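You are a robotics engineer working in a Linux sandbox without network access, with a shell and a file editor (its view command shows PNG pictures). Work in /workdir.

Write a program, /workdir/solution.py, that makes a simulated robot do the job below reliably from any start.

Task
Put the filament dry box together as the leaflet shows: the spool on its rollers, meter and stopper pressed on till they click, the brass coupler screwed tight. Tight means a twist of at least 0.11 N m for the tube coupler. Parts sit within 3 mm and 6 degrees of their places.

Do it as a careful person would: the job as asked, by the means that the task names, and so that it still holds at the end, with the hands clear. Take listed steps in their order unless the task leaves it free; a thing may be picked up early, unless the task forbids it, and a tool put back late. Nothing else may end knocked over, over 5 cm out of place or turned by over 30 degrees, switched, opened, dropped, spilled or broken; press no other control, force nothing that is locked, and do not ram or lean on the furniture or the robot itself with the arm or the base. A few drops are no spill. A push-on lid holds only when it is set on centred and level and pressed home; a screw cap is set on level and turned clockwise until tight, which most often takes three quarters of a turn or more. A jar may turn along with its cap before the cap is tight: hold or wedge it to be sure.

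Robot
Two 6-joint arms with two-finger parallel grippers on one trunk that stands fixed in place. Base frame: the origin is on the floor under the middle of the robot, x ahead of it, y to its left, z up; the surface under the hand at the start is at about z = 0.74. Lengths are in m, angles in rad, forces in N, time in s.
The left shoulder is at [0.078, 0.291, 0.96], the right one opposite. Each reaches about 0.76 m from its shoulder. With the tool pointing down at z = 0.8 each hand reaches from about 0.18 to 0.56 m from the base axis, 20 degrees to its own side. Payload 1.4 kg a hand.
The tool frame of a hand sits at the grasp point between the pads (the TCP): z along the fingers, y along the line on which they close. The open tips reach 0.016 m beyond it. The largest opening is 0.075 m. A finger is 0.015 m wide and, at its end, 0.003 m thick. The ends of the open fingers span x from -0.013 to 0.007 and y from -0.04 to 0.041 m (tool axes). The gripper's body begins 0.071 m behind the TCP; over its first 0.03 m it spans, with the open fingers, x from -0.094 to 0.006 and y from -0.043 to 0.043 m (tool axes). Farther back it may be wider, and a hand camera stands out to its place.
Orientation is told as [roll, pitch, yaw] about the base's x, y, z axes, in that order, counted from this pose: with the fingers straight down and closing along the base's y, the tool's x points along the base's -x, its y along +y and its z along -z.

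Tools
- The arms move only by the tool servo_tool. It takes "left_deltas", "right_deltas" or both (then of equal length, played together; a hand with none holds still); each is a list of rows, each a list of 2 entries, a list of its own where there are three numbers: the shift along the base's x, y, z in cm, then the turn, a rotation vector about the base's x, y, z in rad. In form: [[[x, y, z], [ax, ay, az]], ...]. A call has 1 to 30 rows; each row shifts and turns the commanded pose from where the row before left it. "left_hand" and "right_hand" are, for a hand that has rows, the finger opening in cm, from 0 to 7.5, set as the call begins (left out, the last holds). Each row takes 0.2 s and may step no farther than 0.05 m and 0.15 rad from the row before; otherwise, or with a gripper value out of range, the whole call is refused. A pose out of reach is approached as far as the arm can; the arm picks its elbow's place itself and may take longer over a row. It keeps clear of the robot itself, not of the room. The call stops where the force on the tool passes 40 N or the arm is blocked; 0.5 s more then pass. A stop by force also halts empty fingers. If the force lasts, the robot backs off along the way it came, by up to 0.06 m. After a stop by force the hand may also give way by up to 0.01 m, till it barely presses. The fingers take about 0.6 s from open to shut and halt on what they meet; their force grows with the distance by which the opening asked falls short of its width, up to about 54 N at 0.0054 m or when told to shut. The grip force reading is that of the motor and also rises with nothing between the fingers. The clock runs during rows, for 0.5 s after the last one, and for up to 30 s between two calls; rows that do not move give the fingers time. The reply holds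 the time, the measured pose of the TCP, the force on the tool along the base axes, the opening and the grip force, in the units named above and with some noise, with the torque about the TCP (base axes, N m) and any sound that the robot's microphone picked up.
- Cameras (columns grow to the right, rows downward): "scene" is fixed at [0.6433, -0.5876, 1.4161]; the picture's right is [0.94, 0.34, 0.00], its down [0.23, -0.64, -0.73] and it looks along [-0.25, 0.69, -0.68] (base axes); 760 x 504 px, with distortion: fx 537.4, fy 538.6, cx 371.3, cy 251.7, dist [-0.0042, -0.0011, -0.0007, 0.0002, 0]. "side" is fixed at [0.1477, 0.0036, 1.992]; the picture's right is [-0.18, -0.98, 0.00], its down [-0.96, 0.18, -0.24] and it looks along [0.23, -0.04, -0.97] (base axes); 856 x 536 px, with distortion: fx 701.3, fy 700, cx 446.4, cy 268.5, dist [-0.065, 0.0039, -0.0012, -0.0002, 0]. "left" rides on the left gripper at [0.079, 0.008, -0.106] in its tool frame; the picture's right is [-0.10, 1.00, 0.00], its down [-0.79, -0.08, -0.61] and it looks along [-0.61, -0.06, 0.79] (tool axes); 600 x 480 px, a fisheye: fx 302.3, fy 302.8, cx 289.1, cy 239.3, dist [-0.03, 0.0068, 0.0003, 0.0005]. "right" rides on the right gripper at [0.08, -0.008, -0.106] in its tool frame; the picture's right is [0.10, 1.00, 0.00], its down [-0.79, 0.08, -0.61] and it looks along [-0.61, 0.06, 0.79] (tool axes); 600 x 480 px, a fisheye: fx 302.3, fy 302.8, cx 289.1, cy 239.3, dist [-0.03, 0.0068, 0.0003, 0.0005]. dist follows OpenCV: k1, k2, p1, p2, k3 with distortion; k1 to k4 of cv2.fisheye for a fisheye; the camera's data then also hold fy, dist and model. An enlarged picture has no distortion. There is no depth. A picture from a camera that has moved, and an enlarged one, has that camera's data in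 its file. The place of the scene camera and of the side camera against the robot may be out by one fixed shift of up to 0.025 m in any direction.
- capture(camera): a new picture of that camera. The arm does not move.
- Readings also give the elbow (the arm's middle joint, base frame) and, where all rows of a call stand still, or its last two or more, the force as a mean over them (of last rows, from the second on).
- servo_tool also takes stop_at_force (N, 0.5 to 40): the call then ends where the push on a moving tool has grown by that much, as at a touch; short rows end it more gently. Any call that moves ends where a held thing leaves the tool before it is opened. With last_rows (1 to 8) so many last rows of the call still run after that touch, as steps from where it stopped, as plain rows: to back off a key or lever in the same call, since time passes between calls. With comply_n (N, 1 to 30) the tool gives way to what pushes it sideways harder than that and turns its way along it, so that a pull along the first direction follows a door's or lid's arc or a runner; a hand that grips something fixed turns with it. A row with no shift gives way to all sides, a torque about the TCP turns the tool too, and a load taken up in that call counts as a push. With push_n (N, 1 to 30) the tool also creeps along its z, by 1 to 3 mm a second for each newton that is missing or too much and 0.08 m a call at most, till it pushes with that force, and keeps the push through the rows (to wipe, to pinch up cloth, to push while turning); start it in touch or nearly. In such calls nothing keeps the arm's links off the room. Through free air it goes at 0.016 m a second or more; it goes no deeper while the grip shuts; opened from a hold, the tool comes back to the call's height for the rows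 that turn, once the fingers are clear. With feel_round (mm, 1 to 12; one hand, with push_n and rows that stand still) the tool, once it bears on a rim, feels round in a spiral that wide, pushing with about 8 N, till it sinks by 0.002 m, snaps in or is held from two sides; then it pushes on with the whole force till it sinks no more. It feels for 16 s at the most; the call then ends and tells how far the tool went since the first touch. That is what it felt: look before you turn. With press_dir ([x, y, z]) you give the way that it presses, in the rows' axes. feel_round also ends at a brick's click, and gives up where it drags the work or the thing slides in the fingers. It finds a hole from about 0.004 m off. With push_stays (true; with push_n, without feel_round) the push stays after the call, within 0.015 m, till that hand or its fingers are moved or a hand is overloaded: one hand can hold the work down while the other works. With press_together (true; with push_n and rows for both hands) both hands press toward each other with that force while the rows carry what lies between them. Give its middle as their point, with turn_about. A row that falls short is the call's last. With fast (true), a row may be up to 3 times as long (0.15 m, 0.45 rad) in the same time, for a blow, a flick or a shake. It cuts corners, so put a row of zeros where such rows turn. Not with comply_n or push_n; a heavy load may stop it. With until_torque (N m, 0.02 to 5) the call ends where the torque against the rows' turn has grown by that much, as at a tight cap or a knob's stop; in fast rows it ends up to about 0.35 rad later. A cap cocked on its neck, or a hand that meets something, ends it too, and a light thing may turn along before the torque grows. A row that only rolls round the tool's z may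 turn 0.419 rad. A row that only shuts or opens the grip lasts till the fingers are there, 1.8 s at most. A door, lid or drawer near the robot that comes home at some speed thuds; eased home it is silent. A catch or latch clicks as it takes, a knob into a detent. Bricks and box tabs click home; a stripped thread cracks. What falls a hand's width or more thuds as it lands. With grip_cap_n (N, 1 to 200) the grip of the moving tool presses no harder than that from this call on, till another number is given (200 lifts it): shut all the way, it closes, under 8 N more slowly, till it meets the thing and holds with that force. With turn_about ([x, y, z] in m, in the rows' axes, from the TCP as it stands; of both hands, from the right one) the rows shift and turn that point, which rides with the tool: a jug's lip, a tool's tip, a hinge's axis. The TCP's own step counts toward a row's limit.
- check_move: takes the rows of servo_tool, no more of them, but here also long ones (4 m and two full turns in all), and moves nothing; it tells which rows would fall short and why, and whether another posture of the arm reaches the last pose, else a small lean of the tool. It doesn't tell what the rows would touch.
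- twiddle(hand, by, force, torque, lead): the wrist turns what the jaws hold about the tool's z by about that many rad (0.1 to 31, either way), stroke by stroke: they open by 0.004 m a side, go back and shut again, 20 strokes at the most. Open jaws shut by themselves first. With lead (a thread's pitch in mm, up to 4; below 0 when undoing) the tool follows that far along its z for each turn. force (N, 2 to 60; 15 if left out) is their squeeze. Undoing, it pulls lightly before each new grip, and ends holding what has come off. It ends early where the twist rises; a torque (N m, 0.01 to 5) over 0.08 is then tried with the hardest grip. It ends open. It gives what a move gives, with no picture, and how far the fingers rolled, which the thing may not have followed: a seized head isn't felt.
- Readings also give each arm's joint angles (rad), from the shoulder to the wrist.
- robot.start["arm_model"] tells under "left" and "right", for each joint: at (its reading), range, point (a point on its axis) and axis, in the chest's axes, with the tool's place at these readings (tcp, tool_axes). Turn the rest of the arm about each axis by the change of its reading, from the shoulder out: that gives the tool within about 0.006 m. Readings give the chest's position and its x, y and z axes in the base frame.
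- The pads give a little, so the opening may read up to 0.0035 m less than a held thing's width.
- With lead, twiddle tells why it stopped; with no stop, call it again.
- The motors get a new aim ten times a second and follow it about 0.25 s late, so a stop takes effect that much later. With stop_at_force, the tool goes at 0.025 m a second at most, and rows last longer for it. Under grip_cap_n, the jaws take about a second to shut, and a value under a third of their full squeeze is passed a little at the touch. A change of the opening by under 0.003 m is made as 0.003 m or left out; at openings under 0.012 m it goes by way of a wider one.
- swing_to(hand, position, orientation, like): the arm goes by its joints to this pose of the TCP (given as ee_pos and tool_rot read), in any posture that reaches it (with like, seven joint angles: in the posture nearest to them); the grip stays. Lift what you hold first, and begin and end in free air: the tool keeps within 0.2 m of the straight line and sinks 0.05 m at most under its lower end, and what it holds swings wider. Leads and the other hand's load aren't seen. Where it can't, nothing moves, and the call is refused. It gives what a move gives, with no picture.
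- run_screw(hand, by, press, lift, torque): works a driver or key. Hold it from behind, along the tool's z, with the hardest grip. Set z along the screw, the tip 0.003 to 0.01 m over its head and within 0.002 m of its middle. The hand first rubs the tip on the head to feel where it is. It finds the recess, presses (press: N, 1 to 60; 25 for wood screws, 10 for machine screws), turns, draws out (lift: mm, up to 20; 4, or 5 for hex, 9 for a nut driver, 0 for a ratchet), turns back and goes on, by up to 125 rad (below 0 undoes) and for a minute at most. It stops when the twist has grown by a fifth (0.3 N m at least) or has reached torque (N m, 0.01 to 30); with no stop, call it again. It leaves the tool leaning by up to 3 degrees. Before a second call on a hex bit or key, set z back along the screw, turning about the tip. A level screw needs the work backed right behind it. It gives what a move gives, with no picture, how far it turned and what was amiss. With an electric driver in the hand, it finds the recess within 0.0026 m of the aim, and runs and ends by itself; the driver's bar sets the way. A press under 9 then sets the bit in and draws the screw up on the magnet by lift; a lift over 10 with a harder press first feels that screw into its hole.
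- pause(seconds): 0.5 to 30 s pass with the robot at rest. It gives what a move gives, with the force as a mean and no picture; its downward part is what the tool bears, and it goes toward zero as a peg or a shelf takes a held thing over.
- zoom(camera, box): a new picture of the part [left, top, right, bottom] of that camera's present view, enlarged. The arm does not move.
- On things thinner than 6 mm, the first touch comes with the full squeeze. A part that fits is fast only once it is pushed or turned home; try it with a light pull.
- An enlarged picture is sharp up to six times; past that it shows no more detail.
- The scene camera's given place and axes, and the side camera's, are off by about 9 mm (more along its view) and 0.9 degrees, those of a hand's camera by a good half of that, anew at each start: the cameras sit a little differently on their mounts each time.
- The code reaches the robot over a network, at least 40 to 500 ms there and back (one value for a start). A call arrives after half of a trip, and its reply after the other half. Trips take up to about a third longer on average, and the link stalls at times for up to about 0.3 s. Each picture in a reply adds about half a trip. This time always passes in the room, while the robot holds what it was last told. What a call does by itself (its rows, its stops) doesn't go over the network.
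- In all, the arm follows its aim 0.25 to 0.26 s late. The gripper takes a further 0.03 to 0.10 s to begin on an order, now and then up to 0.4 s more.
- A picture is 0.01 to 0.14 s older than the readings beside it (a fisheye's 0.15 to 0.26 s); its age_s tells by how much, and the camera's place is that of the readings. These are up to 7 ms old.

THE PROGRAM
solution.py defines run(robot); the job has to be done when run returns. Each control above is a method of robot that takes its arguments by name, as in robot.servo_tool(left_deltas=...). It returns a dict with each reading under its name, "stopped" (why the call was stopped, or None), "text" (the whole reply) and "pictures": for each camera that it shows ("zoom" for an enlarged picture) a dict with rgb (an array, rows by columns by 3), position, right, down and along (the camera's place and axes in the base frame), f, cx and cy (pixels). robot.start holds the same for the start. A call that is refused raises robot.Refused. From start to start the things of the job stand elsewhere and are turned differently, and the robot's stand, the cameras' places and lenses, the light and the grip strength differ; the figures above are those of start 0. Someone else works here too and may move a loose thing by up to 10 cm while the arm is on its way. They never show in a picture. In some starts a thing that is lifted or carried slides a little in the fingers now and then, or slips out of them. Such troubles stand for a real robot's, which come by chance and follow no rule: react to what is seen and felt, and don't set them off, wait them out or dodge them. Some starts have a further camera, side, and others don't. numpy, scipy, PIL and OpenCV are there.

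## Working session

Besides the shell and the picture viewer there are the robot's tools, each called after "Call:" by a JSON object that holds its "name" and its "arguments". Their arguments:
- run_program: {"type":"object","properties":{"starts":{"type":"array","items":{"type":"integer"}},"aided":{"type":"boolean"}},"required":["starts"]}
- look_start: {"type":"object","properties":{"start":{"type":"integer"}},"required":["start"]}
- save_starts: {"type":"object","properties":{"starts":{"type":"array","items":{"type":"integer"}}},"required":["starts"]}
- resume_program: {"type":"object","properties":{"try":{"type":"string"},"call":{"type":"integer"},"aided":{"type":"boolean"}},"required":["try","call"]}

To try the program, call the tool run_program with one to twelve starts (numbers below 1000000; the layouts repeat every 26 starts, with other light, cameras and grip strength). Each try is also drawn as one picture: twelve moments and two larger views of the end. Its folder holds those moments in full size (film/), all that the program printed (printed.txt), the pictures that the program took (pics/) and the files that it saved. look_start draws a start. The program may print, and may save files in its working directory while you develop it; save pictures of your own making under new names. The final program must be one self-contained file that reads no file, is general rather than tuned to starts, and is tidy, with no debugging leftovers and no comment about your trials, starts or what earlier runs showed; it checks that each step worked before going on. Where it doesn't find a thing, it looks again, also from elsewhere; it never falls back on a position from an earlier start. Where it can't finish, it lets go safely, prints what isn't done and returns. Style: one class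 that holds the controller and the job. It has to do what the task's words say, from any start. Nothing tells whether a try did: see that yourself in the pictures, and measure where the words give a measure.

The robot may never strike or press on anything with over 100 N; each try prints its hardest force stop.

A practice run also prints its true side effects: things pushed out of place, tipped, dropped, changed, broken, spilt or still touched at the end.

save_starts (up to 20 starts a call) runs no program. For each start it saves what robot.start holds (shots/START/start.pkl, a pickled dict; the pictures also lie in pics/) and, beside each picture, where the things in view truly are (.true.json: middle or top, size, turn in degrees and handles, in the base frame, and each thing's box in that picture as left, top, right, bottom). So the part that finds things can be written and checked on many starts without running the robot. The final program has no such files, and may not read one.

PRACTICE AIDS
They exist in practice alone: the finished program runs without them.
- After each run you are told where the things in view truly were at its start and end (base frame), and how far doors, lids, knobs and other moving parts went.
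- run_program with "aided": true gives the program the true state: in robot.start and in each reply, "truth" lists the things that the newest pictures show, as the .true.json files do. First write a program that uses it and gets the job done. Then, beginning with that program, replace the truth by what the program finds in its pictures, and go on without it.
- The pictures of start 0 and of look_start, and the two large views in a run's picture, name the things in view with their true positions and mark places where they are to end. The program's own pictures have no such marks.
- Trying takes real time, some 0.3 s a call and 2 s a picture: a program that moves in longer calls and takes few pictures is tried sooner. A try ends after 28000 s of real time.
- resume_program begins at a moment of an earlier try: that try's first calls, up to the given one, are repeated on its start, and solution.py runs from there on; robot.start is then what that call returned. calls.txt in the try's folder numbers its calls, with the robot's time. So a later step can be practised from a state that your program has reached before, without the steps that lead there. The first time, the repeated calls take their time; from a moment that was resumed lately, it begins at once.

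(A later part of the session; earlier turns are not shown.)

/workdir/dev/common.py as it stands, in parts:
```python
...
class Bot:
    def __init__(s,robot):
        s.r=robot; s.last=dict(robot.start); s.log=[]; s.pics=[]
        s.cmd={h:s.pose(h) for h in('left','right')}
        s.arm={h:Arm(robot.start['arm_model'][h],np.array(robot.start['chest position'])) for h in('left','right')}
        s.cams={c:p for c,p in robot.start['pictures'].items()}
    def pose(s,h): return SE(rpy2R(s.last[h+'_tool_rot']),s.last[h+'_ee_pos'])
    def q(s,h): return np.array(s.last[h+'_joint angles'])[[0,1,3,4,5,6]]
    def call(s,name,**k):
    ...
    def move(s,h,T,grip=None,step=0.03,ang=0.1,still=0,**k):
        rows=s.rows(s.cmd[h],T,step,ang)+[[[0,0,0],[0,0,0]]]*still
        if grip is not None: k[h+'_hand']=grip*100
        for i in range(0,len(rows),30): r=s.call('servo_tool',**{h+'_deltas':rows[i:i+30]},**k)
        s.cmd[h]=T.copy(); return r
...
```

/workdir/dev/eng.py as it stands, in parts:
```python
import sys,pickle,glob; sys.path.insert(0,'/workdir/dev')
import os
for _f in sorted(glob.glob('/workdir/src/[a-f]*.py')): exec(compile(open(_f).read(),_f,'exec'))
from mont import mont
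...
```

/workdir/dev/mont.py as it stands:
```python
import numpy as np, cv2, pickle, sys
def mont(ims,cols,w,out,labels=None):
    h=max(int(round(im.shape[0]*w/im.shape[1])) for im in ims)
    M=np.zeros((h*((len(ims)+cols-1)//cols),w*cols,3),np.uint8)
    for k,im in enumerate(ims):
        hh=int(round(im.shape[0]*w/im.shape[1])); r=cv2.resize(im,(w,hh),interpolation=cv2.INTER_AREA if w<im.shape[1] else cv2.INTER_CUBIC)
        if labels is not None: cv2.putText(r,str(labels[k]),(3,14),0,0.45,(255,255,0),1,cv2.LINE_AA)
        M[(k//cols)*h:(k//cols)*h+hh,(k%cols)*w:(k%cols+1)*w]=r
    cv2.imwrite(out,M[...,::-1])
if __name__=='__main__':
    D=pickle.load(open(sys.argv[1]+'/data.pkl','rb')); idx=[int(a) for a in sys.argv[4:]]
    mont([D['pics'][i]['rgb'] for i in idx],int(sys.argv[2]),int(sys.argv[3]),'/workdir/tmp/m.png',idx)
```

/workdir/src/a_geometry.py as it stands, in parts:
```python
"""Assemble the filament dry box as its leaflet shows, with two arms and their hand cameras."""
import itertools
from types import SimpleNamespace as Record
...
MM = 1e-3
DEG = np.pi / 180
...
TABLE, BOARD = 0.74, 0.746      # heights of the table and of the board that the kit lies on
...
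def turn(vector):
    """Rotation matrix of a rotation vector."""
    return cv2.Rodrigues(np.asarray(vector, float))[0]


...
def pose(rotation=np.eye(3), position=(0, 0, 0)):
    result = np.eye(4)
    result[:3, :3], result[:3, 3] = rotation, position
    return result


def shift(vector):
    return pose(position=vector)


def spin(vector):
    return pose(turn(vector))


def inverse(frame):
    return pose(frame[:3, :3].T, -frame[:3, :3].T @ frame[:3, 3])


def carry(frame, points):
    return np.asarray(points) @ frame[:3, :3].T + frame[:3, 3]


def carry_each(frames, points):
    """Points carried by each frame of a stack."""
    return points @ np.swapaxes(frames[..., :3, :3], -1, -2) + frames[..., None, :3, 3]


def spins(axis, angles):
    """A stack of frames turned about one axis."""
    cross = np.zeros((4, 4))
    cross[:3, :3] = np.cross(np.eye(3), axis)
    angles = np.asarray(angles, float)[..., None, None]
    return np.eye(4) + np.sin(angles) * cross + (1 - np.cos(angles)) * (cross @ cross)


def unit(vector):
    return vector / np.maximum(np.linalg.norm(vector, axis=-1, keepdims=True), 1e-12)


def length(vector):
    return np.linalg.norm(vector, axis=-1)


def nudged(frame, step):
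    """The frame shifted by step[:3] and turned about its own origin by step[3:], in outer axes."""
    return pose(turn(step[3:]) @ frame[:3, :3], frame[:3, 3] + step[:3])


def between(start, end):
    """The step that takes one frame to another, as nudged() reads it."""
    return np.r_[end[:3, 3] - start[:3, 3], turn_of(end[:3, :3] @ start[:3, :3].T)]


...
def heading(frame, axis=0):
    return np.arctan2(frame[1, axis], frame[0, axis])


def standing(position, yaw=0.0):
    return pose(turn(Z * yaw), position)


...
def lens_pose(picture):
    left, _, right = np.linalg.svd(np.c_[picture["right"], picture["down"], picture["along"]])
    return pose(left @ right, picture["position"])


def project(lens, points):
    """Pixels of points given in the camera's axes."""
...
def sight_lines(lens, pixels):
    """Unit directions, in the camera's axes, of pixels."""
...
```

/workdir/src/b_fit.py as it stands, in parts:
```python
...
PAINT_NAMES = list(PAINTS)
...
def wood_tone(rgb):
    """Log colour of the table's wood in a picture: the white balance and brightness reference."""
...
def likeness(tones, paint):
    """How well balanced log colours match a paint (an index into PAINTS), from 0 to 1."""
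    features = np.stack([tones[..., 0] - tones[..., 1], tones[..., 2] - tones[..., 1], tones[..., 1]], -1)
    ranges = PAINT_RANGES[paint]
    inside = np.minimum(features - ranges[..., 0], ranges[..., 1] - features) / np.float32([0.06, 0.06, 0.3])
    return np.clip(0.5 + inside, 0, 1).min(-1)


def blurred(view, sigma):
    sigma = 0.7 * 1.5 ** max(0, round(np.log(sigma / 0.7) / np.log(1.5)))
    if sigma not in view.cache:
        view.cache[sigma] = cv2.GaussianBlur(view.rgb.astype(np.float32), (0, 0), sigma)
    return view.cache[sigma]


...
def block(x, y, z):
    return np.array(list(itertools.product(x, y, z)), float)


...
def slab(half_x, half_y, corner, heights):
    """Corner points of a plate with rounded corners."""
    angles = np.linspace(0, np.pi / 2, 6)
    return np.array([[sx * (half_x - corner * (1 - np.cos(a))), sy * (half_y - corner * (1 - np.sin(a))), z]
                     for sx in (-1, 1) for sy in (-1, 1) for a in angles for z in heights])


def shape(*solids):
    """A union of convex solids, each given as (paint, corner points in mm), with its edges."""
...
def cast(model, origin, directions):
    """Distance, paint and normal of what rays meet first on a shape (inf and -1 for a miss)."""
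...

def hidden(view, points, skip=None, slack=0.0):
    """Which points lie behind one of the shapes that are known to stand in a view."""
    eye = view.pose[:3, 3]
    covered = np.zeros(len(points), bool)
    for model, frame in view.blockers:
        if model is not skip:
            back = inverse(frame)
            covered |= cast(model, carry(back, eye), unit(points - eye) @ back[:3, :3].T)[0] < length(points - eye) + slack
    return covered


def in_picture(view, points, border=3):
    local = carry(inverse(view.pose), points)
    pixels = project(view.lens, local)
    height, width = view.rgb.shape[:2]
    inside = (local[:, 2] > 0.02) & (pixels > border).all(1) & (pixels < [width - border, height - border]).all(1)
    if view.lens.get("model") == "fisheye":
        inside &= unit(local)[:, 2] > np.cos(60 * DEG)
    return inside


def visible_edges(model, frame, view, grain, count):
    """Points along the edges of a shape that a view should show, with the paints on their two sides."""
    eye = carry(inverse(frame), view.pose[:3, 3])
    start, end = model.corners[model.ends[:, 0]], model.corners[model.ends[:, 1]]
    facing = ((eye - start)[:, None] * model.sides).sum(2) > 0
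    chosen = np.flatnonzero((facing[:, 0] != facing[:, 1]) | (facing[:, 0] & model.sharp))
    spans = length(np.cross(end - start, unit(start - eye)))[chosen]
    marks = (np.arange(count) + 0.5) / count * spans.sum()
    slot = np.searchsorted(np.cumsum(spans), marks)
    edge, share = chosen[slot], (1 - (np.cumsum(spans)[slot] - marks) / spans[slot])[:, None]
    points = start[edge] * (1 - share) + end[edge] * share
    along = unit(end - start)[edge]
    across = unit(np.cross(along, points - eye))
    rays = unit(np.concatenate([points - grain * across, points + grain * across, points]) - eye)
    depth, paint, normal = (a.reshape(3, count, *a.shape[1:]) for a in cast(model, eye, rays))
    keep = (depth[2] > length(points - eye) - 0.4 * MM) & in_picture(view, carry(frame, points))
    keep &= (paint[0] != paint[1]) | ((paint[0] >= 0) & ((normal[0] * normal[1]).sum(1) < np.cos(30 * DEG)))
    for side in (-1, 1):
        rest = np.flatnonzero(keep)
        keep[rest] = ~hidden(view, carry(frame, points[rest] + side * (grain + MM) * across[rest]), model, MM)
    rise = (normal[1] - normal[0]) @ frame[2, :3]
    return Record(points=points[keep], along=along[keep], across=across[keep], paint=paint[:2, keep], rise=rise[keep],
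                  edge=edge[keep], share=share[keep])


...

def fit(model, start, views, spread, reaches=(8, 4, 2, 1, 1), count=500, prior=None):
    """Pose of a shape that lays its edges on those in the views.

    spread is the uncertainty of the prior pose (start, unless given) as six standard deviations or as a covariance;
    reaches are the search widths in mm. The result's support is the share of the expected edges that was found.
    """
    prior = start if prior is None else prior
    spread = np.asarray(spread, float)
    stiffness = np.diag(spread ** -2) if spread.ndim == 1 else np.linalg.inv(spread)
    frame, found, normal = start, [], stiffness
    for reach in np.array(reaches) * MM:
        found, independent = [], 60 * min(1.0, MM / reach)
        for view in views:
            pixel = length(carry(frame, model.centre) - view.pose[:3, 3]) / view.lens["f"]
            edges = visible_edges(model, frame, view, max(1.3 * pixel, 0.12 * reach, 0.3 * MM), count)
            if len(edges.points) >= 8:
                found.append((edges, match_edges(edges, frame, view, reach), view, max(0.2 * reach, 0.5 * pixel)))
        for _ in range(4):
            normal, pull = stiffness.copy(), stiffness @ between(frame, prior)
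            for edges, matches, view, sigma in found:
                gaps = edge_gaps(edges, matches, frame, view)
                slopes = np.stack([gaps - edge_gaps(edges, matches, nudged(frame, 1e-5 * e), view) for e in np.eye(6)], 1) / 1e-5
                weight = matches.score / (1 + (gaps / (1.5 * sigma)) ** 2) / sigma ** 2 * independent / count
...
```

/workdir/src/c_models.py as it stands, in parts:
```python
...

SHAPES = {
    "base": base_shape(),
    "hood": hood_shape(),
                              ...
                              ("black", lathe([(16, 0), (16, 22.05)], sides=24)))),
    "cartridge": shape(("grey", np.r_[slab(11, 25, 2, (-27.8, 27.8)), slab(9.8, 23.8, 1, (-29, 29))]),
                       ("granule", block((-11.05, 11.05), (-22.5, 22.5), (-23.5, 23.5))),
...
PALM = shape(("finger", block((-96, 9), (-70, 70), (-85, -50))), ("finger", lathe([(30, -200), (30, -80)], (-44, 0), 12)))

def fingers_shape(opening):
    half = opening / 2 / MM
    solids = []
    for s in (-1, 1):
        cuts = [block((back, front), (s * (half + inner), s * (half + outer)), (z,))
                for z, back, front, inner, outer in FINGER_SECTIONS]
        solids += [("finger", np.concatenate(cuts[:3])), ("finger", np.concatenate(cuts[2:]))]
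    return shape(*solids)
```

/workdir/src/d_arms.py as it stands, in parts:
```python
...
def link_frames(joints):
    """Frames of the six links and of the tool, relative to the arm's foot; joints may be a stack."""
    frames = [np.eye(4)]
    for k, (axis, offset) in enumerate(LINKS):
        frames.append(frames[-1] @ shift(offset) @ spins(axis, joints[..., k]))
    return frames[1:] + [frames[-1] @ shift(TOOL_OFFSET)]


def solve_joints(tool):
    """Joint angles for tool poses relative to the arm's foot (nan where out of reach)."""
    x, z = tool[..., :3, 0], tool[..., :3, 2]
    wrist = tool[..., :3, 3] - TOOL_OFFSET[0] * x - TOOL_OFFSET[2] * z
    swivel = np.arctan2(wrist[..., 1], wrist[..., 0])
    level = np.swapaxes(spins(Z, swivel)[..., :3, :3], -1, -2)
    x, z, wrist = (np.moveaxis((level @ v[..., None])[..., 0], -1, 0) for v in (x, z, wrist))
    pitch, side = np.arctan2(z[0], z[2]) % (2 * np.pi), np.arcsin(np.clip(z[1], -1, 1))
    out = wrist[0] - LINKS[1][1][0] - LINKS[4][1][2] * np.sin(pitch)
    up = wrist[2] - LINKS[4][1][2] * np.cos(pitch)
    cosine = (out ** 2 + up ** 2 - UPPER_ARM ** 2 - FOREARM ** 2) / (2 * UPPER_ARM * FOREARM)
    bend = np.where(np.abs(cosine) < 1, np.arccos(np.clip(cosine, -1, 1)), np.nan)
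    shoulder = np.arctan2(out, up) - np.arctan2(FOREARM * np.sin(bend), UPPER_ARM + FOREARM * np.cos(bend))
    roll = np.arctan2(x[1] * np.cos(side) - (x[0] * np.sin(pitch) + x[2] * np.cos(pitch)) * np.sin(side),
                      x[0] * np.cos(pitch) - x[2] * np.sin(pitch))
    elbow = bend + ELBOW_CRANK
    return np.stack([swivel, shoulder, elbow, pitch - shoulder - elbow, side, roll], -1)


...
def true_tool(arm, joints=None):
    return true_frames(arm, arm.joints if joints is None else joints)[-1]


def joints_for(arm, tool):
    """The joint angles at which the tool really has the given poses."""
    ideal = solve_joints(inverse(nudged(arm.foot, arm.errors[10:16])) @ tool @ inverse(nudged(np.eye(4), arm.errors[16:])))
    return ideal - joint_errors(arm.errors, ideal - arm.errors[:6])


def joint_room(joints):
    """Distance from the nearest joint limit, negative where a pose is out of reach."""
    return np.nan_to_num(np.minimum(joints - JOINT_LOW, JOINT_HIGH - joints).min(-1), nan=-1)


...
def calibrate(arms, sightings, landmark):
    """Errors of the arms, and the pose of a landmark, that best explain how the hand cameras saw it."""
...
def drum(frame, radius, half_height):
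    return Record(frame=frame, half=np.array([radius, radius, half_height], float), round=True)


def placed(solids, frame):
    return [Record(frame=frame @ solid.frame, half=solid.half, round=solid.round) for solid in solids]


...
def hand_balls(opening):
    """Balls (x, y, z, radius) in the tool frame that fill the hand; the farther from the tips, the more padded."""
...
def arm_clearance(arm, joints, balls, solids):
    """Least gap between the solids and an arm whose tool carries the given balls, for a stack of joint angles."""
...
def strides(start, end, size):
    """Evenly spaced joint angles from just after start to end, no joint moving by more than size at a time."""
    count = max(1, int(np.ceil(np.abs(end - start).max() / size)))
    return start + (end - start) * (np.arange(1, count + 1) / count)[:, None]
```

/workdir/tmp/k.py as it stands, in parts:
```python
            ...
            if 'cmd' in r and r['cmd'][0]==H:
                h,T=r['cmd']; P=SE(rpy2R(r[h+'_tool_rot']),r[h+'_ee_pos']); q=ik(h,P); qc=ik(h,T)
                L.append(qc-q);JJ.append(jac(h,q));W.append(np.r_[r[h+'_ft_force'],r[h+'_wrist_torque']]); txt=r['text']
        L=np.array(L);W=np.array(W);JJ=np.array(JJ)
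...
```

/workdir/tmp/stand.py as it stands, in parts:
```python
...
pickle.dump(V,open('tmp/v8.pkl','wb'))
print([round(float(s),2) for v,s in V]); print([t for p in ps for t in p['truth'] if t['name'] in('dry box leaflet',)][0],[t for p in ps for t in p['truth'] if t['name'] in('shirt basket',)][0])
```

```bash
cd /workdir && python3 - <<'E'
s=open('src/b_fit.py').read()
old=s[s.index('def hidden('):s.index('def in_picture(')]
new='''def hidden(eye, points, blockers):
    """Which points lie behind, or just in front of, one of the (shape, pose) pairs."""
    covered = np.zeros(len(points), bool)
    rays, depths = unit(points - eye), length(points - eye)
    for model, frame in blockers:
        middle, radius = carry(frame, model.centre) - eye, length(model.high - model.low) / 2
        near = ~covered & (length(np.cross(rays, middle)) < radius) & (depths > length(middle) - radius)
        if near.any():
            covered[near] = cast(model, carry(inverse(frame), eye), rays[near] @ frame[:3, :3])[0] < depths[near] + MM
    return covered


'''
s=s.replace(old,new)
s=s.replace('def visible_edges(model, frame, view, grain, count):','def visible_edges(model, frame, view, grain, count, others=()):')
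s=s.replace('''        keep[rest] = ~hidden(view, carry(frame, points[rest] + side * (grain + MM) * across[rest]), model, MM)''',
'''        beside = carry(frame, points[rest] + side * (grain + MM) * across[rest])
        keep[rest] = ~hidden(view.pose[:3, 3], beside, [*view.blockers, *others])''')
s=s.replace('count=500, prior=None):','count=500, prior=None, others=()):').replace('0.3 * MM), count)','0.3 * MM), count, others)')
s=s.replace('''    "any":''','''    "paper": ((-0.08, 0.16), (-0.24, 0.1), (-0.7, 9)),
    "any":''')
open('src/b_fit.py','w').write(s)
E
cat > src/e_kinds.py <<'E'


# ---------------------------------------------------------------- what is known of each kind of thing

def upright_box(x, y, z):
    """A box from three (low, high) pairs in mm."""
    limits = np.array([x, y, z]) * MM
    return box(shift(limits.mean(1)), np.diff(limits)[:, 0] / 2)


def upright_drum(radius, z, centre=(0, 0)):
    return drum(shift(np.array([*centre, np.mean(z)]) * MM), radius * MM, (z[1] - z[0]) / 2 * MM)


def attitudes(tilts, yaws, axis=Y):
    """Orientations from tilts and yaws in degrees."""
    return [spin(Z * yaw * DEG) @ spin(axis * tilt * DEG) for tilt in tilts for yaw in yaws]


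def probes(model, margin):
    """Points inside a shape and points just outside it."""
    points = np.random.default_rng(0).uniform(model.low - margin, model.high + margin, (20000, 3))
    gaps = np.min([(points @ planes[:, :3].T + planes[:, 3]).max(1) for planes in model.planes], 0)
    return points[gaps < 0][:60], points[(gaps > 0.6 * margin) & (gaps < margin)][:60]


def kind(name, paints, voxel, rests, solids):
    """paints: the colours it is searched by, with weights; voxel: the search's grain in mm; rests: how it may lie;
    solids: the room it takes up."""
    inside, outside = probes(SHAPES[name], 2 * voxel * MM)
    return Record(name=name, shape=SHAPES[name], paints=paints, voxel=voxel * MM, rests=np.array(rests), solids=solids,
                  inside=inside, outside=outside)


HALF_TURN, FULL_TURN = range(0, 180, 15), range(0, 360, 15)
KINDS = {k.name: k for k in (
    kind("base", {"teal": 1}, 10, attitudes([0], range(0, 180, 9)),
         [upright_box((-102, 102), (-48, 48), (0, 7)), upright_box((-95, 95), (31, 40), (0, 29)),
          upright_box((-95, 95), (-40, -31), (0, 29)), upright_box((62, 94), (-31, 31), (0, 24)),
          upright_box((-94, -62), (-31, 31), (0, 24))]),
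    kind("hood", {"teal": 1}, 10, attitudes([0], range(0, 360, 9)),
         [upright_box((-99, 99), (-44, 44), (0, 143)), upright_box((-22, 22), (-7, 7), (140, 167)),
          upright_drum(24.3, (140, 149.3), (-62, 0)), upright_drum(5, (140, 151), (46, -22)),
          upright_drum(5, (140, 151), (76, 16))]),
    kind("leaflet", {"paper": 1}, 10, attitudes([0], range(-40, 41, 4)),
         [box(pose(turn(Y * LEAFLET_SLANT), (0.072, 0, 0.13)), (0.006, 0.21, 0.15)), upright_box((0, 193), (-210, 210), (0, 8))]),
    kind("basket", {"paper": 1}, 10, attitudes([0], range(0, 180, 9)),
         [upright_box((-145, 145), (-115, 115), (0, 60)), upright_box((-115, 115), (-80, 80), (0, 100))]),
    kind("spool", {"purple": 1, "card": 0.5}, 10, attitudes([90], HALF_TURN) + attitudes([70, 52, 35], FULL_TURN) + [np.eye(4)],
         [upright_drum(60, (-22, 22))]),
    kind("cartridge", {"grey": 1, "granule": 1}, 5,
         attitudes([0, 90], HALF_TURN) + attitudes([30, 62], FULL_TURN) + attitudes([90], HALF_TURN, X),
         [upright_box((-11, 11), (-25, 25), (-29, 29))]),
    kind("roller", {"white": 1}, 5, attitudes([90], HALF_TURN) + [np.eye(4)],
         [upright_drum(8, (-36.5, 36.5)), upright_drum(10.5, (24, 29.6)), upright_drum(10.5, (-29.6, -24))]),
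    kind("meter", {"black": 1, "display": 1}, 5, attitudes([0], range(0, 180, 20)), [upright_drum(20.5, (-8, 8))]),
    kind("stopper", {"red": 1}, 5, [np.eye(4)] + attitudes([90], range(0, 360, 30)), [upright_drum(8.5, (-7.7, 7.7))]),
    kind("coupler", {"brass": 1, "blue": 1}, 5, [np.eye(4)] + attitudes([100], range(0, 360, 30)),
         [upright_drum(11, (-9, 2.3)), upright_drum(7, (0, 9))]),
)}

FURNITURE = [upright_box((-1000, 2000), (-2000, 2000), (0, 740)),       # the table
             upright_box((-100, 162), (-420, 420), (790, 860)),         # the robot's stand, its mast and the arms' feet
             upright_drum(45, (850, 1600), (-30, 0)), upright_drum(65, (850, 1050), (60, 300)),
             upright_drum(65, (850, 1050), (60, -300))]
UNSEEN = [upright_box((150, 1000), (-1000, 1000), (700, 920)), upright_box((590, 1000), (-1000, 1000), (700, 1020))]
WORK_AREA = np.array([[0.14, -0.85], [0.9, 0.5]])
E
cat > src/f_search.py <<'E'


# ---------------------------------------------------------------- searching by colour

def evidence(view, paints):
    """How much each pixel looks like one of the paints."""
    tones = np.log(blurred(view, 1.0) + 4) - view.tone
    return np.max([weight * likeness(tones, PAINT_NAMES.index(paint)) for paint, weight in paints.items()], 0)


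def open_sight(view):
    """Which pixels of a view are covered neither by the hand nor by the rim of the lens."""
    if "open" not in view.cache:
        height, width = view.rgb.shape[:2]
        grid = np.stack(np.meshgrid(np.arange(3, width, 6), np.arange(3, height, 6)), -1)
        rays = sight_lines(view.lens, grid.reshape(-1, 2))
        free = (rays[:, 2] > np.cos(58 * DEG)) & ~hidden(view.pose[:3, 3], carry(view.pose, rays), view.blockers)
        free = cv2.erode(free.reshape(grid.shape[:2]).astype(np.uint8), np.ones((3, 3)))
        view.cache["open"] = cv2.resize(free, (width, height), interpolation=cv2.INTER_NEAREST).astype(np.float32)
    return view.cache["open"]


def colour_volume(views, paints, axes):
    """For each voxel of a grid, the share of the views in which it shows the paints."""
    points = np.stack(np.meshgrid(*axes, indexing="ij"), -1).reshape(len(axes[0]), -1, 3).astype(np.float32)
    votes, weights = np.zeros((2, *points.shape[:2]), np.float32)
    for view in views:
        local = carry(inverse(view.pose).astype(np.float32), points)
        layers = cv2.remap(np.dstack([evidence(view, paints), open_sight(view)]).astype(np.float32),
                           project(view.lens, local).astype(np.float32), None, cv2.INTER_LINEAR)
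        weight = layers[..., 1] * (local[..., 2] > 0.02) / (0.04 + (local ** 2).sum(-1))
        votes += weight * layers[..., 0]
        weights += weight
    return (votes / (weights + 1)).reshape([len(axis) for axis in axes])


def search(thing, views, area, levels):
    """Likely poses of a kind of thing that rests at one of the levels, the best first.

    A pose is likely where the space that the thing would fill shows its colours and the space around it does not.
    """
    offsets = carry_each(thing.rests, np.r_[thing.inside, thing.outside])
    lows = carry_each(thing.rests, thing.shape.corners)[..., 2].min(1)
    pad = int(np.abs(offsets[..., :2]).max() / thing.voxel) + 1
    axes = [np.arange(low - pad * thing.voxel, high + pad * thing.voxel, thing.voxel) for low, high in area.T]
    axes.append(np.arange(min(levels), max(levels) + (offsets[..., 2].max(1) - lows).max() + thing.voxel, thing.voxel))
    volume = colour_volume(views, thing.paints, axes)
    signs = np.r_[np.full(len(thing.inside), 1 / len(thing.inside)), np.full(len(thing.outside), -1 / len(thing.outside))]
    volume = np.ascontiguousarray(np.moveaxis(volume, 2, 0))
    rows, columns = volume.shape[1] - 2 * pad, volume.shape[2] - 2 * pad
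    found = []
    for (rest, points, low), level in itertools.product(zip(thing.rests, offsets, lows), levels):
        cells = np.round((points + Z * (level - low - axes[2][0])) / thing.voxel).astype(int) + [pad, pad, 0]
        scores = np.zeros((rows, columns), np.float32)
        for (i, j, k), sign in zip(cells, signs.astype(np.float32)):
            scores += sign * volume[max(k, 0), i:i + rows, j:j + columns]
        peaks = np.argwhere((scores == cv2.dilate(scores, np.ones((7, 7)))) & (scores > 0.08))
        found += [Record(score=scores[i, j], pose=shift([axes[0][i + pad], axes[1][j + pad], level - low]) @ rest)
                  for i, j in peaks]
    return sorted(found, key=lambda guess: -guess.score)
E
python3 - <<'E'
s=open('/workdir/src/c_models.py').read()
s=s.replace('''SHAPES = {
''','''def basket_shape():
    rim = [slab(145 - inset, 115 - inset, 35 - inset, (0,)) for inset in (0, 8)]
    order = np.argsort(np.arctan2(rim[0][:, 1], rim[0][:, 0]))
    outer, inner = rim[0][order], rim[1][order]
    walls = [np.array([outer[k - 1], outer[k], inner[k - 1], inner[k]]) for k in range(len(order))]
    return shape(*[("paper", np.r_[wall * 0.92, wall + Z * 60]) for wall in walls])


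LEAFLET_SLANT = 27 * DEG
SHAPES = {
    "leaflet": shape(("paper", carry(spin(Y * LEAFLET_SLANT), block((0, 3), (-210, 210), (1, 297))))),
    "basket": basket_shape(),
''')
open('/workdir/src/c_models.py','w').write(s)
E
cat > src/g_control.py <<'E'


# ---------------------------------------------------------------- the robot and its job

OPEN = 0.075
STRIDE = np.array([0.07, 0.07, 0.08, 0.1, 0.1, 0.13])      # joint travel in one row
PADDING = 0.015                                            # clearance kept on the way


class Trouble(Exception):
    """A step that can't be done as things stand."""


class DryBoxJob:
    def __init__(self, robot):
        self.robot = robot
        self.random = np.random.default_rng(0)
        self.arms = [self.new_arm(name, side) for name, side in (("left", 1), ("right", -1))]
        self.things = {}
        self.sightings = []
        self.surveyed = False
        self.read(robot.start)

    # ------------------------------------------------------------ moving

    def new_arm(self, name, side):
        start = self.robot.start
        points, picture = start["arm_model"][name]["point"], start["pictures"][name]
        foot = shift(np.add(start["chest position"], [*points[0][:2], points[1][2]]))
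        tool = self.reported_tool(start, name)
        mount = inverse(tool) @ lens_pose(picture)
        return Record(name=name, side=side, foot=foot, errors=np.zeros(len(ERROR_SPREAD)), held=None,
                      command=solve_joints(inverse(foot) @ tool), play=FRICTION_LAG.copy(), droop=np.zeros(6),
                      lens={key: picture[key] for key in ("f", "fy", "cx", "cy", "dist", "model")},
                      size=np.array(picture["rgb"].shape[1::-1]), reported_mount=mount, mount=mount, tones=[])

    @staticmethod
    def reported_tool(reply, name):
        rotation = Rotation.from_euler("xyz", reply[name + "_tool_rot"]).as_matrix() @ np.diag([-1, 1, -1])
        return pose(rotation, reply[name + "_ee_pos"])

    @staticmethod
    def note_tool(arm, tool):
        arm.reading = solve_joints(inverse(arm.foot) @ tool)
        arm.joints = arm.reading - BACKLASH * np.tanh((arm.command - arm.reading) / 0.003)

    def read(self, reply):
        self.reply = reply
        for arm in self.arms:
            self.note_tool(arm, self.reported_tool(reply, arm.name))
            arm.opening = reply[arm.name + "_opening"]
            arm.force = np.array(reply.get(arm.name + "_mean force", reply[arm.name + "_ft_force"]))
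            arm.torque = np.array(reply[arm.name + "_wrist_torque"])

    def send(self, arm, commands, **options):
        """Play joint commands as rows of the servo."""
        rows, last = [], link_frames(arm.command)[-1]
        for command, tool in zip(commands, link_frames(np.array(commands))[-1]):
            step, last = between(last, tool), tool
            parts = int(max(length(step[:3]) / 0.048, length(step[3:]) / 0.145)) + 1
            rows += [(command, [list(step[:3] * 100 / parts), list(step[3:] / parts)])] * parts
        for k in range(0, len(rows), 30):
            reply = self.robot.servo_tool(**{arm.name + "_deltas": [row for _, row in rows[k:k + 30]]}, **options)
            arm.command = rows[k:k + 30][-1][0]
            self.read(reply)
            if reply["stopped"] or "out of reach" in reply["text"]:
                self.regain(arm)
                raise Trouble(f"the {arm.name} arm was stopped ({reply['stopped'] or 'out of reach'})")

    def regain(self, arm):
        """After a stop the servo's aim is unknown: set it anew to where the arm stands."""
        arm.command = arm.reading
        try:
            self.read(self.robot.swing_to(hand=arm.name, position=self.reply[arm.name + "_ee_pos"],
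                                          orientation=self.reply[arm.name + "_tool_rot"],
                                          like=self.reply[arm.name + "_joint angles"]))
        except self.robot.Refused:
            pass

    def drive(self, arm, path, rest=2, free=True, **options):
        """Take the links along a path of joint angles, leading each joint by its friction lag.

        In free air the lag that is left at the end refines what is known of the friction and the load.
        """
        commands, sense, before = [arm.command], np.zeros(6), arm.joints
        for joints in path:
            sense = np.where(np.abs(joints - before) > 1e-5, np.sign(joints - before), sense)
            commands.append(np.where(sense != 0, joints + arm.droop + sense * arm.play, commands[-1]))
            before = joints
        self.send(arm, commands[1:] + commands[-1:] * rest, **options)
        if free:
            short = np.clip(before - arm.joints, -0.02, 0.02) * np.abs(sense)
            arm.droop += 0.5 * short
            arm.play += 0.1 * short * sense

    def grip(self, arm, opening, **options):
        self.send(arm, [arm.command], **{arm.name + "_hand": opening * 100}, **options)

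    def obstacles(self, *excepted):
        solids = FURNITURE + ([] if self.surveyed else UNSEEN)
        for thing in self.things.values():
            if all(thing is not other for other in excepted) and all(thing is not arm.held for arm in self.arms):
                solids = solids + placed(thing.kind.solids, thing.pose)
        return solids

    def balls_of(self, arm, opening=None):
        """The hand and what it holds, as balls in the tool frame."""
        balls = hand_balls(arm.opening if opening is None else opening)
        if arm.held is None:
            return balls
        load = arm.held.kind.balls
        return np.r_[balls, np.c_[carry(arm.grasp, load[:, :3]), load[:, 3]]]

    def route(self, arm, goal, balls):
        """Joint waypoints of a short clear way to a goal."""
        solids, start = self.obstacles(), arm.joints
        ends = arm_clearance(arm, np.array([start, goal]), balls, solids)

        def clear(origins, targets):
            path = origins[:, None] + (targets - origins)[:, None] * np.linspace(0, 1, 15)[1:, None]
            gone = [np.abs(path - end).max(-1) for end in (start, goal)]
            needed = np.minimum(PADDING, np.minimum(ends[0] + 0.06 * gone[0], ends[1] + 0.06 * gone[1]) - MM)
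            return (arm_clearance(arm, path.reshape(-1, 6), balls, solids).reshape(needed.shape) >= needed).all(1)

        def passable(way):
            marks = np.concatenate([way[:1]] + [strides(a, b, 0.5) for a, b in zip(way, way[1:])])
            return clear(marks[:-1], marks[1:]).all()

        if passable([start, goal]):
            return [goal]
        raised = [self.raised_from(arm, end, balls, solids, clear) for end in (start, goal)]
        ways = [[start, a, goal] for a in np.concatenate(raised)] + [[start, a, b, goal] for a in raised[0] for b in raised[1]]
        ways.sort(key=lambda way: (np.abs(np.diff(way, axis=0)) / STRIDE).max(1).sum() + len(way))
        for way in ways[:40] + ways[40::len(ways) // 120 + 1]:
            if passable(way):
                return way[1:]
        raise Trouble(f"no clear way for the {arm.name} arm")

    def raised_from(self, arm, end, balls, solids, clear):
        """Postures above a posture that can be reached from it in one clear move."""
        tool = true_tool(arm, end)
        heights = self.random.uniform(0.01, max(0.05, 1.12 - tool[2, 3]), 300)
        steps = self.random.normal(size=(300, 6)) * heights[:, None] * [0.35, 0.35, 0, 1, 1, 1] + heights[:, None] * np.r_[Z, 0, 0, 0]
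        joints = joints_for(arm, np.array([nudged(tool, step) for step in steps]))
        joints = joints[joint_room(joints) > 0.06][:80]
        joints = joints[arm_clearance(arm, joints, balls, solids) > PADDING][:30]
        return joints[clear(np.tile(end, (len(joints), 1)), joints)] if len(joints) else joints

    def travel(self, arm, goal, opening=None):
        """Go to a posture by a clear way, easing in and out of each leg."""
        way = [arm.joints] + self.route(arm, goal, self.balls_of(arm, max(arm.opening, opening or 0)))
        path = []
        for start, end in zip(way, way[1:]):
            count = int(1.3 * (np.abs(end - start) / STRIDE).max()) + 2
            shares = np.arange(1, count + 1) / count
            path += list(start + (end - start) * (shares - 0.6 * np.sin(2 * np.pi * shares) / (2 * np.pi))[:, None])
        self.drive(arm, path, **({} if opening is None else {arm.name + "_hand": opening * 100}))

    def park(self, arm):
        tool = standing([0.25, 0.5 * arm.side, 0.985], arm.side * 45 * DEG) @ spin(Y * np.pi)
        goal = joints_for(arm, tool)
        if np.abs(goal - arm.joints).max() > 0.15:
            self.travel(arm, goal)

    # ------------------------------------------------------------ looking

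    def picture(self, arm, box=None):
        """A view from a hand's camera, whole or enlarged."""
        reply = self.robot.capture(camera=arm.name) if box is None else self.robot.zoom(camera=arm.name, box=box)
        picture = reply["pictures"][arm.name if box is None else "zoom"]
        self.note_tool(arm, lens_pose(picture) @ inverse(arm.reported_mount))
        tone = wood_tone(picture["rgb"]) if box is None or not arm.tones else None
        if tone is not None and not self.surveyed:
            arm.tones.append(tone)
        lens = arm.lens if box is None else {key: picture[key] for key in ("f", "cx", "cy")}
        return self.posed(Record(rgb=picture["rgb"], lens=lens, arm=arm, joints=arm.joints, opening=arm.opening))

    @staticmethod
    def posed(view):
        """The view with its camera's pose and colour balance as they are known by now."""
        tool = true_tool(view.arm, view.joints)
        view.pose, view.cache = tool @ view.arm.mount, {}
        view.blockers = [(fingers_shape(round(view.opening, 3)), tool), (PALM, tool)]
        view.tone = np.median(view.arm.tones or [np.full(3, 5.1)], 0).astype(np.float32)
        return view

    def look_at(self, arm, point, radius):
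        """An enlarged view of the ball around a point."""
        local = carry(inverse(true_tool(arm) @ arm.mount), point)
        half = np.clip(arm.lens["f"] * np.arcsin(min(1, radius / length(local))), 50, 200)
        middle = np.clip(project(arm.lens, local), half, arm.size - half)
        return self.picture(arm, [int(value) for value in np.r_[middle - half, middle + half]])

    def sight_fingers(self, arm, views):
        """Find how the camera really sits on the hand from pictures of the open fingers."""
        for view in views:
            view.pose, view.blockers = arm.reported_mount, [(PALM, np.eye(4))]
        found = fit(fingers_shape(OPEN), np.eye(4), views, [0.006] * 6, (14, 10, 6, 4, 2, 1, 0.7))
        arm.mount = inverse(found.pose) @ arm.reported_mount
        return found.support
E
cat > src/h_survey.py <<'E'

    # ------------------------------------------------------------ the survey

    def viewpoints(self, arm, count=1500):
        """Random postures from which the hand's camera looks down on the table, with the camera's poses."""
        draw = self.random.uniform
        places = np.c_[draw(0.2, 0.5, count), arm.side * draw(-0.15, 0.5, count), draw(0.95, 1.06, count)]
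        bearing = np.arctan2(places[:, 1] - arm.foot[1, 3], places[:, 0] - arm.foot[0, 3])
        tools = (spins(Z, bearing) @ spins(Y, draw(-0.6, 0.25, count)) @ spins(X, draw(-0.3, 0.3, count))
                 @ spins(Z, draw(-1.8, 1.8, count)) @ spin(Y * np.pi))
        tools[:, :3, 3] = places
        joints = joints_for(arm, tools)
        good = joint_room(joints) > 0.07
        good[good] = arm_clearance(arm, joints[good], self.balls_of(arm), self.obstacles()) > PADDING
        return joints[good], tools[good] @ arm.mount

    @staticmethod
    def sight_quality(arm, cameras, points):
        """For each camera pose, how well it shows each point: 0 if hidden, 1 from straight above at 0.3 m."""
        local = carry_each(np.linalg.inv(cameras), points)
        pixels = np.clip(project(arm.lens, local), 0, arm.size - 1).astype(int)
        offsets = cameras[:, None, :3, 3] - points
        past_stand = (points[:, 0] + offsets[..., 0] * (0.86 - points[:, 2]) / offsets[..., 2]) > 0.17
        steep = unit(offsets)[..., 2]
        return arm.sight[pixels[..., 1], pixels[..., 0]] * past_stand * (steep > 0.6) * steep * 0.3 / length(offsets)

    def survey(self):
        """Look over the table with both hands, learn the arms' errors from the base, and find every thing."""
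        spots = np.array([[x, y, 0.76] for x in np.arange(0.19, 0.7, 0.05) for y in np.arange(-0.55, 0.41, 0.05)])
        wanted, self.views = np.ones(len(spots)), []
        self.park(self.arms[0])
        for arm in self.arms[::-1]:
            view = self.picture(arm)
            arm.sight = cv2.erode(open_sight(view), np.ones((25, 25)), borderValue=0)
            own_fingers = []
            for step in range(12):
                known = [s.joints for s in self.sightings if s.arm is arm]
                if len(known) >= 6 and step >= 7:
                    break
                joints, cameras = self.viewpoints(arm)
                quality = self.sight_quality(arm, cameras, spots)
                gain = quality @ (wanted * np.where(spots[:, 1] * arm.side > -0.15, 1, 0.2))
                gain = gain / gain.max() - 0.1 * np.abs(joints - arm.joints).max(1)
                landmark = self.things["base"].pose if "base" in self.things else standing([0.46, -0.04, BOARD])
                outline = carry(landmark, block((-0.1, 0.1), (-0.05, 0.05), (0.02,)))
                if "base" not in self.things or len(known) < 6:
                    novelty = np.min([length((joints - q) * [2, 1, 1, 1, 2, 0.6]) for q in known] + [np.full(len(joints), 1.5)], 0)
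                    gain += self.sight_quality(arm, cameras, outline).all(1) * (0.3 + 0.5 * novelty)
                best = gain.argmax()
                self.travel(arm, joints[best], OPEN)
                if step < 2:
                    own_fingers.append(self.picture(arm, [190, 160, 390, 360]))
                    self.sight_fingers(arm, own_fingers)
                self.views.append(self.picture(arm))
                wanted *= 1 - 0.6 * np.minimum(quality[best], 1)
                self.sight_base(self.views[-1])
            self.park(arm)
        self.views = [self.posed(view) for view in self.views]

    def sight_base(self, view):
        """Use a view of the base, where it shows well, to refine the calibration."""
        base, arm = self.things.get("base"), view.arm
        guesses = [base.pose] if base else []
        if sum(s.arm is arm for s in self.sightings) == 0:
            guesses += [g.pose for g in distinct(search(KINDS["base"], [view], WORK_AREA, [BOARD]), 0.04, 0.3)[:3]]
        fits = [fit(SHAPES["base"], guess, [view], [0.03] * 3 + [0.1] * 3, (25, 15, 8, 4, 2, 1, 1)) for guess in guesses]
        found = max(fits, key=lambda f: f.support, default=None)
        if found is None or found.support < 0.42 or found.seen < 0.35:
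            return found
        if base is None:
            base = self.things["base"] = Record(name="base", kind=KINDS["base"], pose=found.pose)
        if found.pose[:3, 0] @ base.pose[:3, 0] < 0:
            found.pose = found.pose @ spin(Z * np.pi)
        self.sightings.append(Record(arm=arm, joints=view.joints, from_tool=arm.mount @ inverse(view.pose) @ found.pose))
        errors, base.pose, found.misfit = calibrate(self.arms, self.sightings, base.pose)
        for each, values in zip(self.arms, errors):
            each.errors = values
        return found
E
cat >> src/f_search.py <<'E'


def distinct(guesses, apart, turned=np.pi):
    """The guesses without those that lie as near to a better one as the given distance and angle."""
    kept = []
    for guess in guesses[:600]:
        if not any(length(guess.pose[:3, 3] - other.pose[:3, 3]) < apart
                   and np.trace(guess.pose[:3, :3].T @ other.pose[:3, :3]) >= 1 + 2 * np.cos(turned) - 1e-6 for other in kept):
            kept.append(guess)
            if len(kept) == 40:
                break
    return kept
E
sed -i 's/^def fingers_shape(opening):/@functools.lru_cache\ndef fingers_shape(opening):/' src/c_models.py && sed -i 's/^import itertools/import functools\nimport itertools/' src/a_geometry.py
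cat > dev/harness.py <<'E'
"""dev harness: loads src/*.py, records replies, replays them"""
import sys,os,glob,pickle,time,traceback,shutil
os.environ.setdefault('OPENBLAS_NUM_THREADS','1')
sys.path.insert(0,'/workdir/dev')
SRC=os.environ.get('SRC','/workdir/src')
SOURCE=''.join(open(f).read() for f in sorted(glob.glob(SRC+'/[a-y]*.py')))
def load(text,name):
    open(name,'w').write(text); exec(compile(text,name,'exec'),globals())
load(SOURCE,os.path.abspath('loaded.py') if '/runs/' in os.getcwd() else '/workdir/tmp/loaded.py')
cv2.setNumThreads(1)
np.set_printoptions(suppress=True,precision=1,linewidth=170)
NAMES={'roller base':'base','clear hood':'hood','sample spool':'spool','spool roller':'roller','desiccant cartridge':'cartridge','humidity meter':'meter','outlet stopper':'stopper','tube coupler':'coupler','dry box leaflet':'leaflet','shirt basket':'basket'}
class Tap:
    """wraps the robot; keeps replies (without pixels) and the newest truth"""
    def __init__(s,robot):
        s.r=robot; s.start=robot.start; s.Refused=robot.Refused; s.log=[]; s.truth={}; s.n=0; s.t=0; s.note(robot.start)
    def note(s,r):
        s.t=r.get('t',s.t); new={}
        for t in r.get('truth') or []:
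            if t['name'] in NAMES: new.setdefault(NAMES[t['name']],[]).append(t)
        for k,v in new.items():
            if k in('roller','cartridge') and len(v)<2:
                v=v+sorted(s.truth.get(k,[]),key=lambda t:-length(np.subtract(t['centre'],v[0]['centre'])))[:1]
            s.truth[k]=v
    def __getattr__(s,name):
        def f(**k):
            s.n+=1
            try: r=getattr(s.r,name)(**k)
            except s.Refused as e: s.log.append((name,k,str(e))); raise
            c=dict(r)
            if 'pictures' in c: c['pictures']={a:{x:y for x,y in p.items() if x!='rgb'} for a,p in c['pictures'].items()}
            s.log.append((name,k,c)); s.note(r); return r
        return f
    def save(s): pickle.dump(dict(start=dict(s.start),log=s.log),open('tape.pkl','wb'))
class Done(BaseException): pass
class Replay:
    class Refused(Exception): pass
    def __init__(s,folder,stop=10**9):
        d=pickle.load(open(folder+'/tape.pkl','rb')); s.start=d['start']; s.log=d['log']; s.i=0; s.folder=folder; s.stop=stop
        s.files=[f for f in sorted(glob.glob(folder+'/pics/*.png'),key=lambda f:int(os.path.basename(f).split('_')[0])) if not os.path.basename(f).startswith('000_')]
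    def __getattr__(s,name):
        def f(**k):
            if s.i>=min(len(s.log),s.stop): raise Done('end of tape')
            n,kk,r=s.log[s.i]; s.i+=1
            if n!=name: raise Done(f'diverged at {s.i}: {name} vs {n}')
            if isinstance(r,str): raise s.Refused(r)
            r=dict(r)
            if r.get('pictures'): r['pictures']={a:{**p,'rgb':cv2.imread(s.files.pop(0))[...,::-1].copy()} for a,p in r['pictures'].items()}
            return r
        return f
def centre_of(thing,frame=None):
    frame=thing.pose if frame is None else frame
    return carry(frame,thing.kind.shape.centre)
def overlay(view,items,k=1,crop=False):
    im=np.clip(view.rgb.astype(np.float32)*170/np.exp(view.tone[1]),0,255).astype(np.uint8)
    im=cv2.resize(im,None,fx=k,fy=k,interpolation=cv2.INTER_CUBIC); allp=[]
    for n,(model,frame) in enumerate(items):
        pixel=length(carry(frame,model.centre)-view.pose[:3,3])/view.lens['f']
        e=visible_edges(model,frame,view,max(.3*MM,pixel*.5),int(np.clip(length(model.high-model.low)/pixel*k*1.2,60,900)),[it for j,it in enumerate(items) if j!=n])
        px=(project(view.lens,carry(inverse(view.pose)@frame,e.points))+.5)*k-.5; allp.append(px)
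        for x,y in px: cv2.circle(im,(int(x*16),int(y*16)),16,(255,0,255),-1,cv2.LINE_AA,4)
    if crop and sum(map(len,allp))>5:
        a=np.concatenate(allp); c=(a.min(0)+a.max(0))/2; h=int((a.max(0)-a.min(0)).max()*.6+12)
        im=cv2.getRectSubPix(im,(2*h,2*h),(float(int(c[0]))+.5,float(int(c[1]))+.5))
    return im
from mont import mont
E
cat > solution.py <<'E'
import sys; sys.path.insert(0,'/workdir/dev')
from harness import *
class Dev(DryBoxJob):
    def sight_base(s,view):
        f=super().sight_base(view)
        print(view.arm.name,'base',None if f is None else (round(float(f.support),2),round(f.seen,2),getattr(f,'misfit',[-1])[-1]),'t',s.robot.t,'cpu',round(time.process_time()))
        return f
    def sight_fingers(s,arm,views):
        r=super().sight_fingers(arm,views); print('fingers',round(float(r),2),between(arm.reported_mount,arm.mount)*1000); return r
    def drive(s,arm,path,**k):
        super().drive(arm,path,**k); print('  drive',len(path),'err',(path[-1]-arm.joints)*1000,'play',arm.play*1000,'droop',arm.droop*1000)
def run(robot):
    tap=Tap(robot); job=Dev(tap)
    try:
        job.survey()
        print('base',centre_of(job.things['base'])*1000,heading(job.things['base'].pose)/DEG,tap.truth['base'][0])
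        pickle.dump(dict(views=[{k:(v.name if k=='arm' else v) for k,v in vars(w).items() if k not in('cache','blockers')} for w in job.views],arms=[vars(a) for a in job.arms],truth=tap.truth,base=job.things['base'].pose),open('survey.pkl','wb'))
    finally: tap.save()
E
cd tmp && python3 -c "
import sys; sys.path.insert(0,'/workdir/dev')
import time; t=time.time()
from harness import *
print(time.time()-t,{k:(len(v.inside),len(v.outside),len(v.rests)) for k,v in KINDS.items()})"
```

```text
1.341557264328003 {'base': (60, 60, 20), 'hood': (60, 60, 40), 'leaflet': (60, 60, 21), 'basket': (60, 60, 20), 'spool': (60, 60, 85), 'cartridge': (60, 60, 84), 'roller': (60, 60, 13), 'meter': (60, 60, 9), 'stopper': (60, 60, 13), 'coupler': (60, 60, 13)}
```

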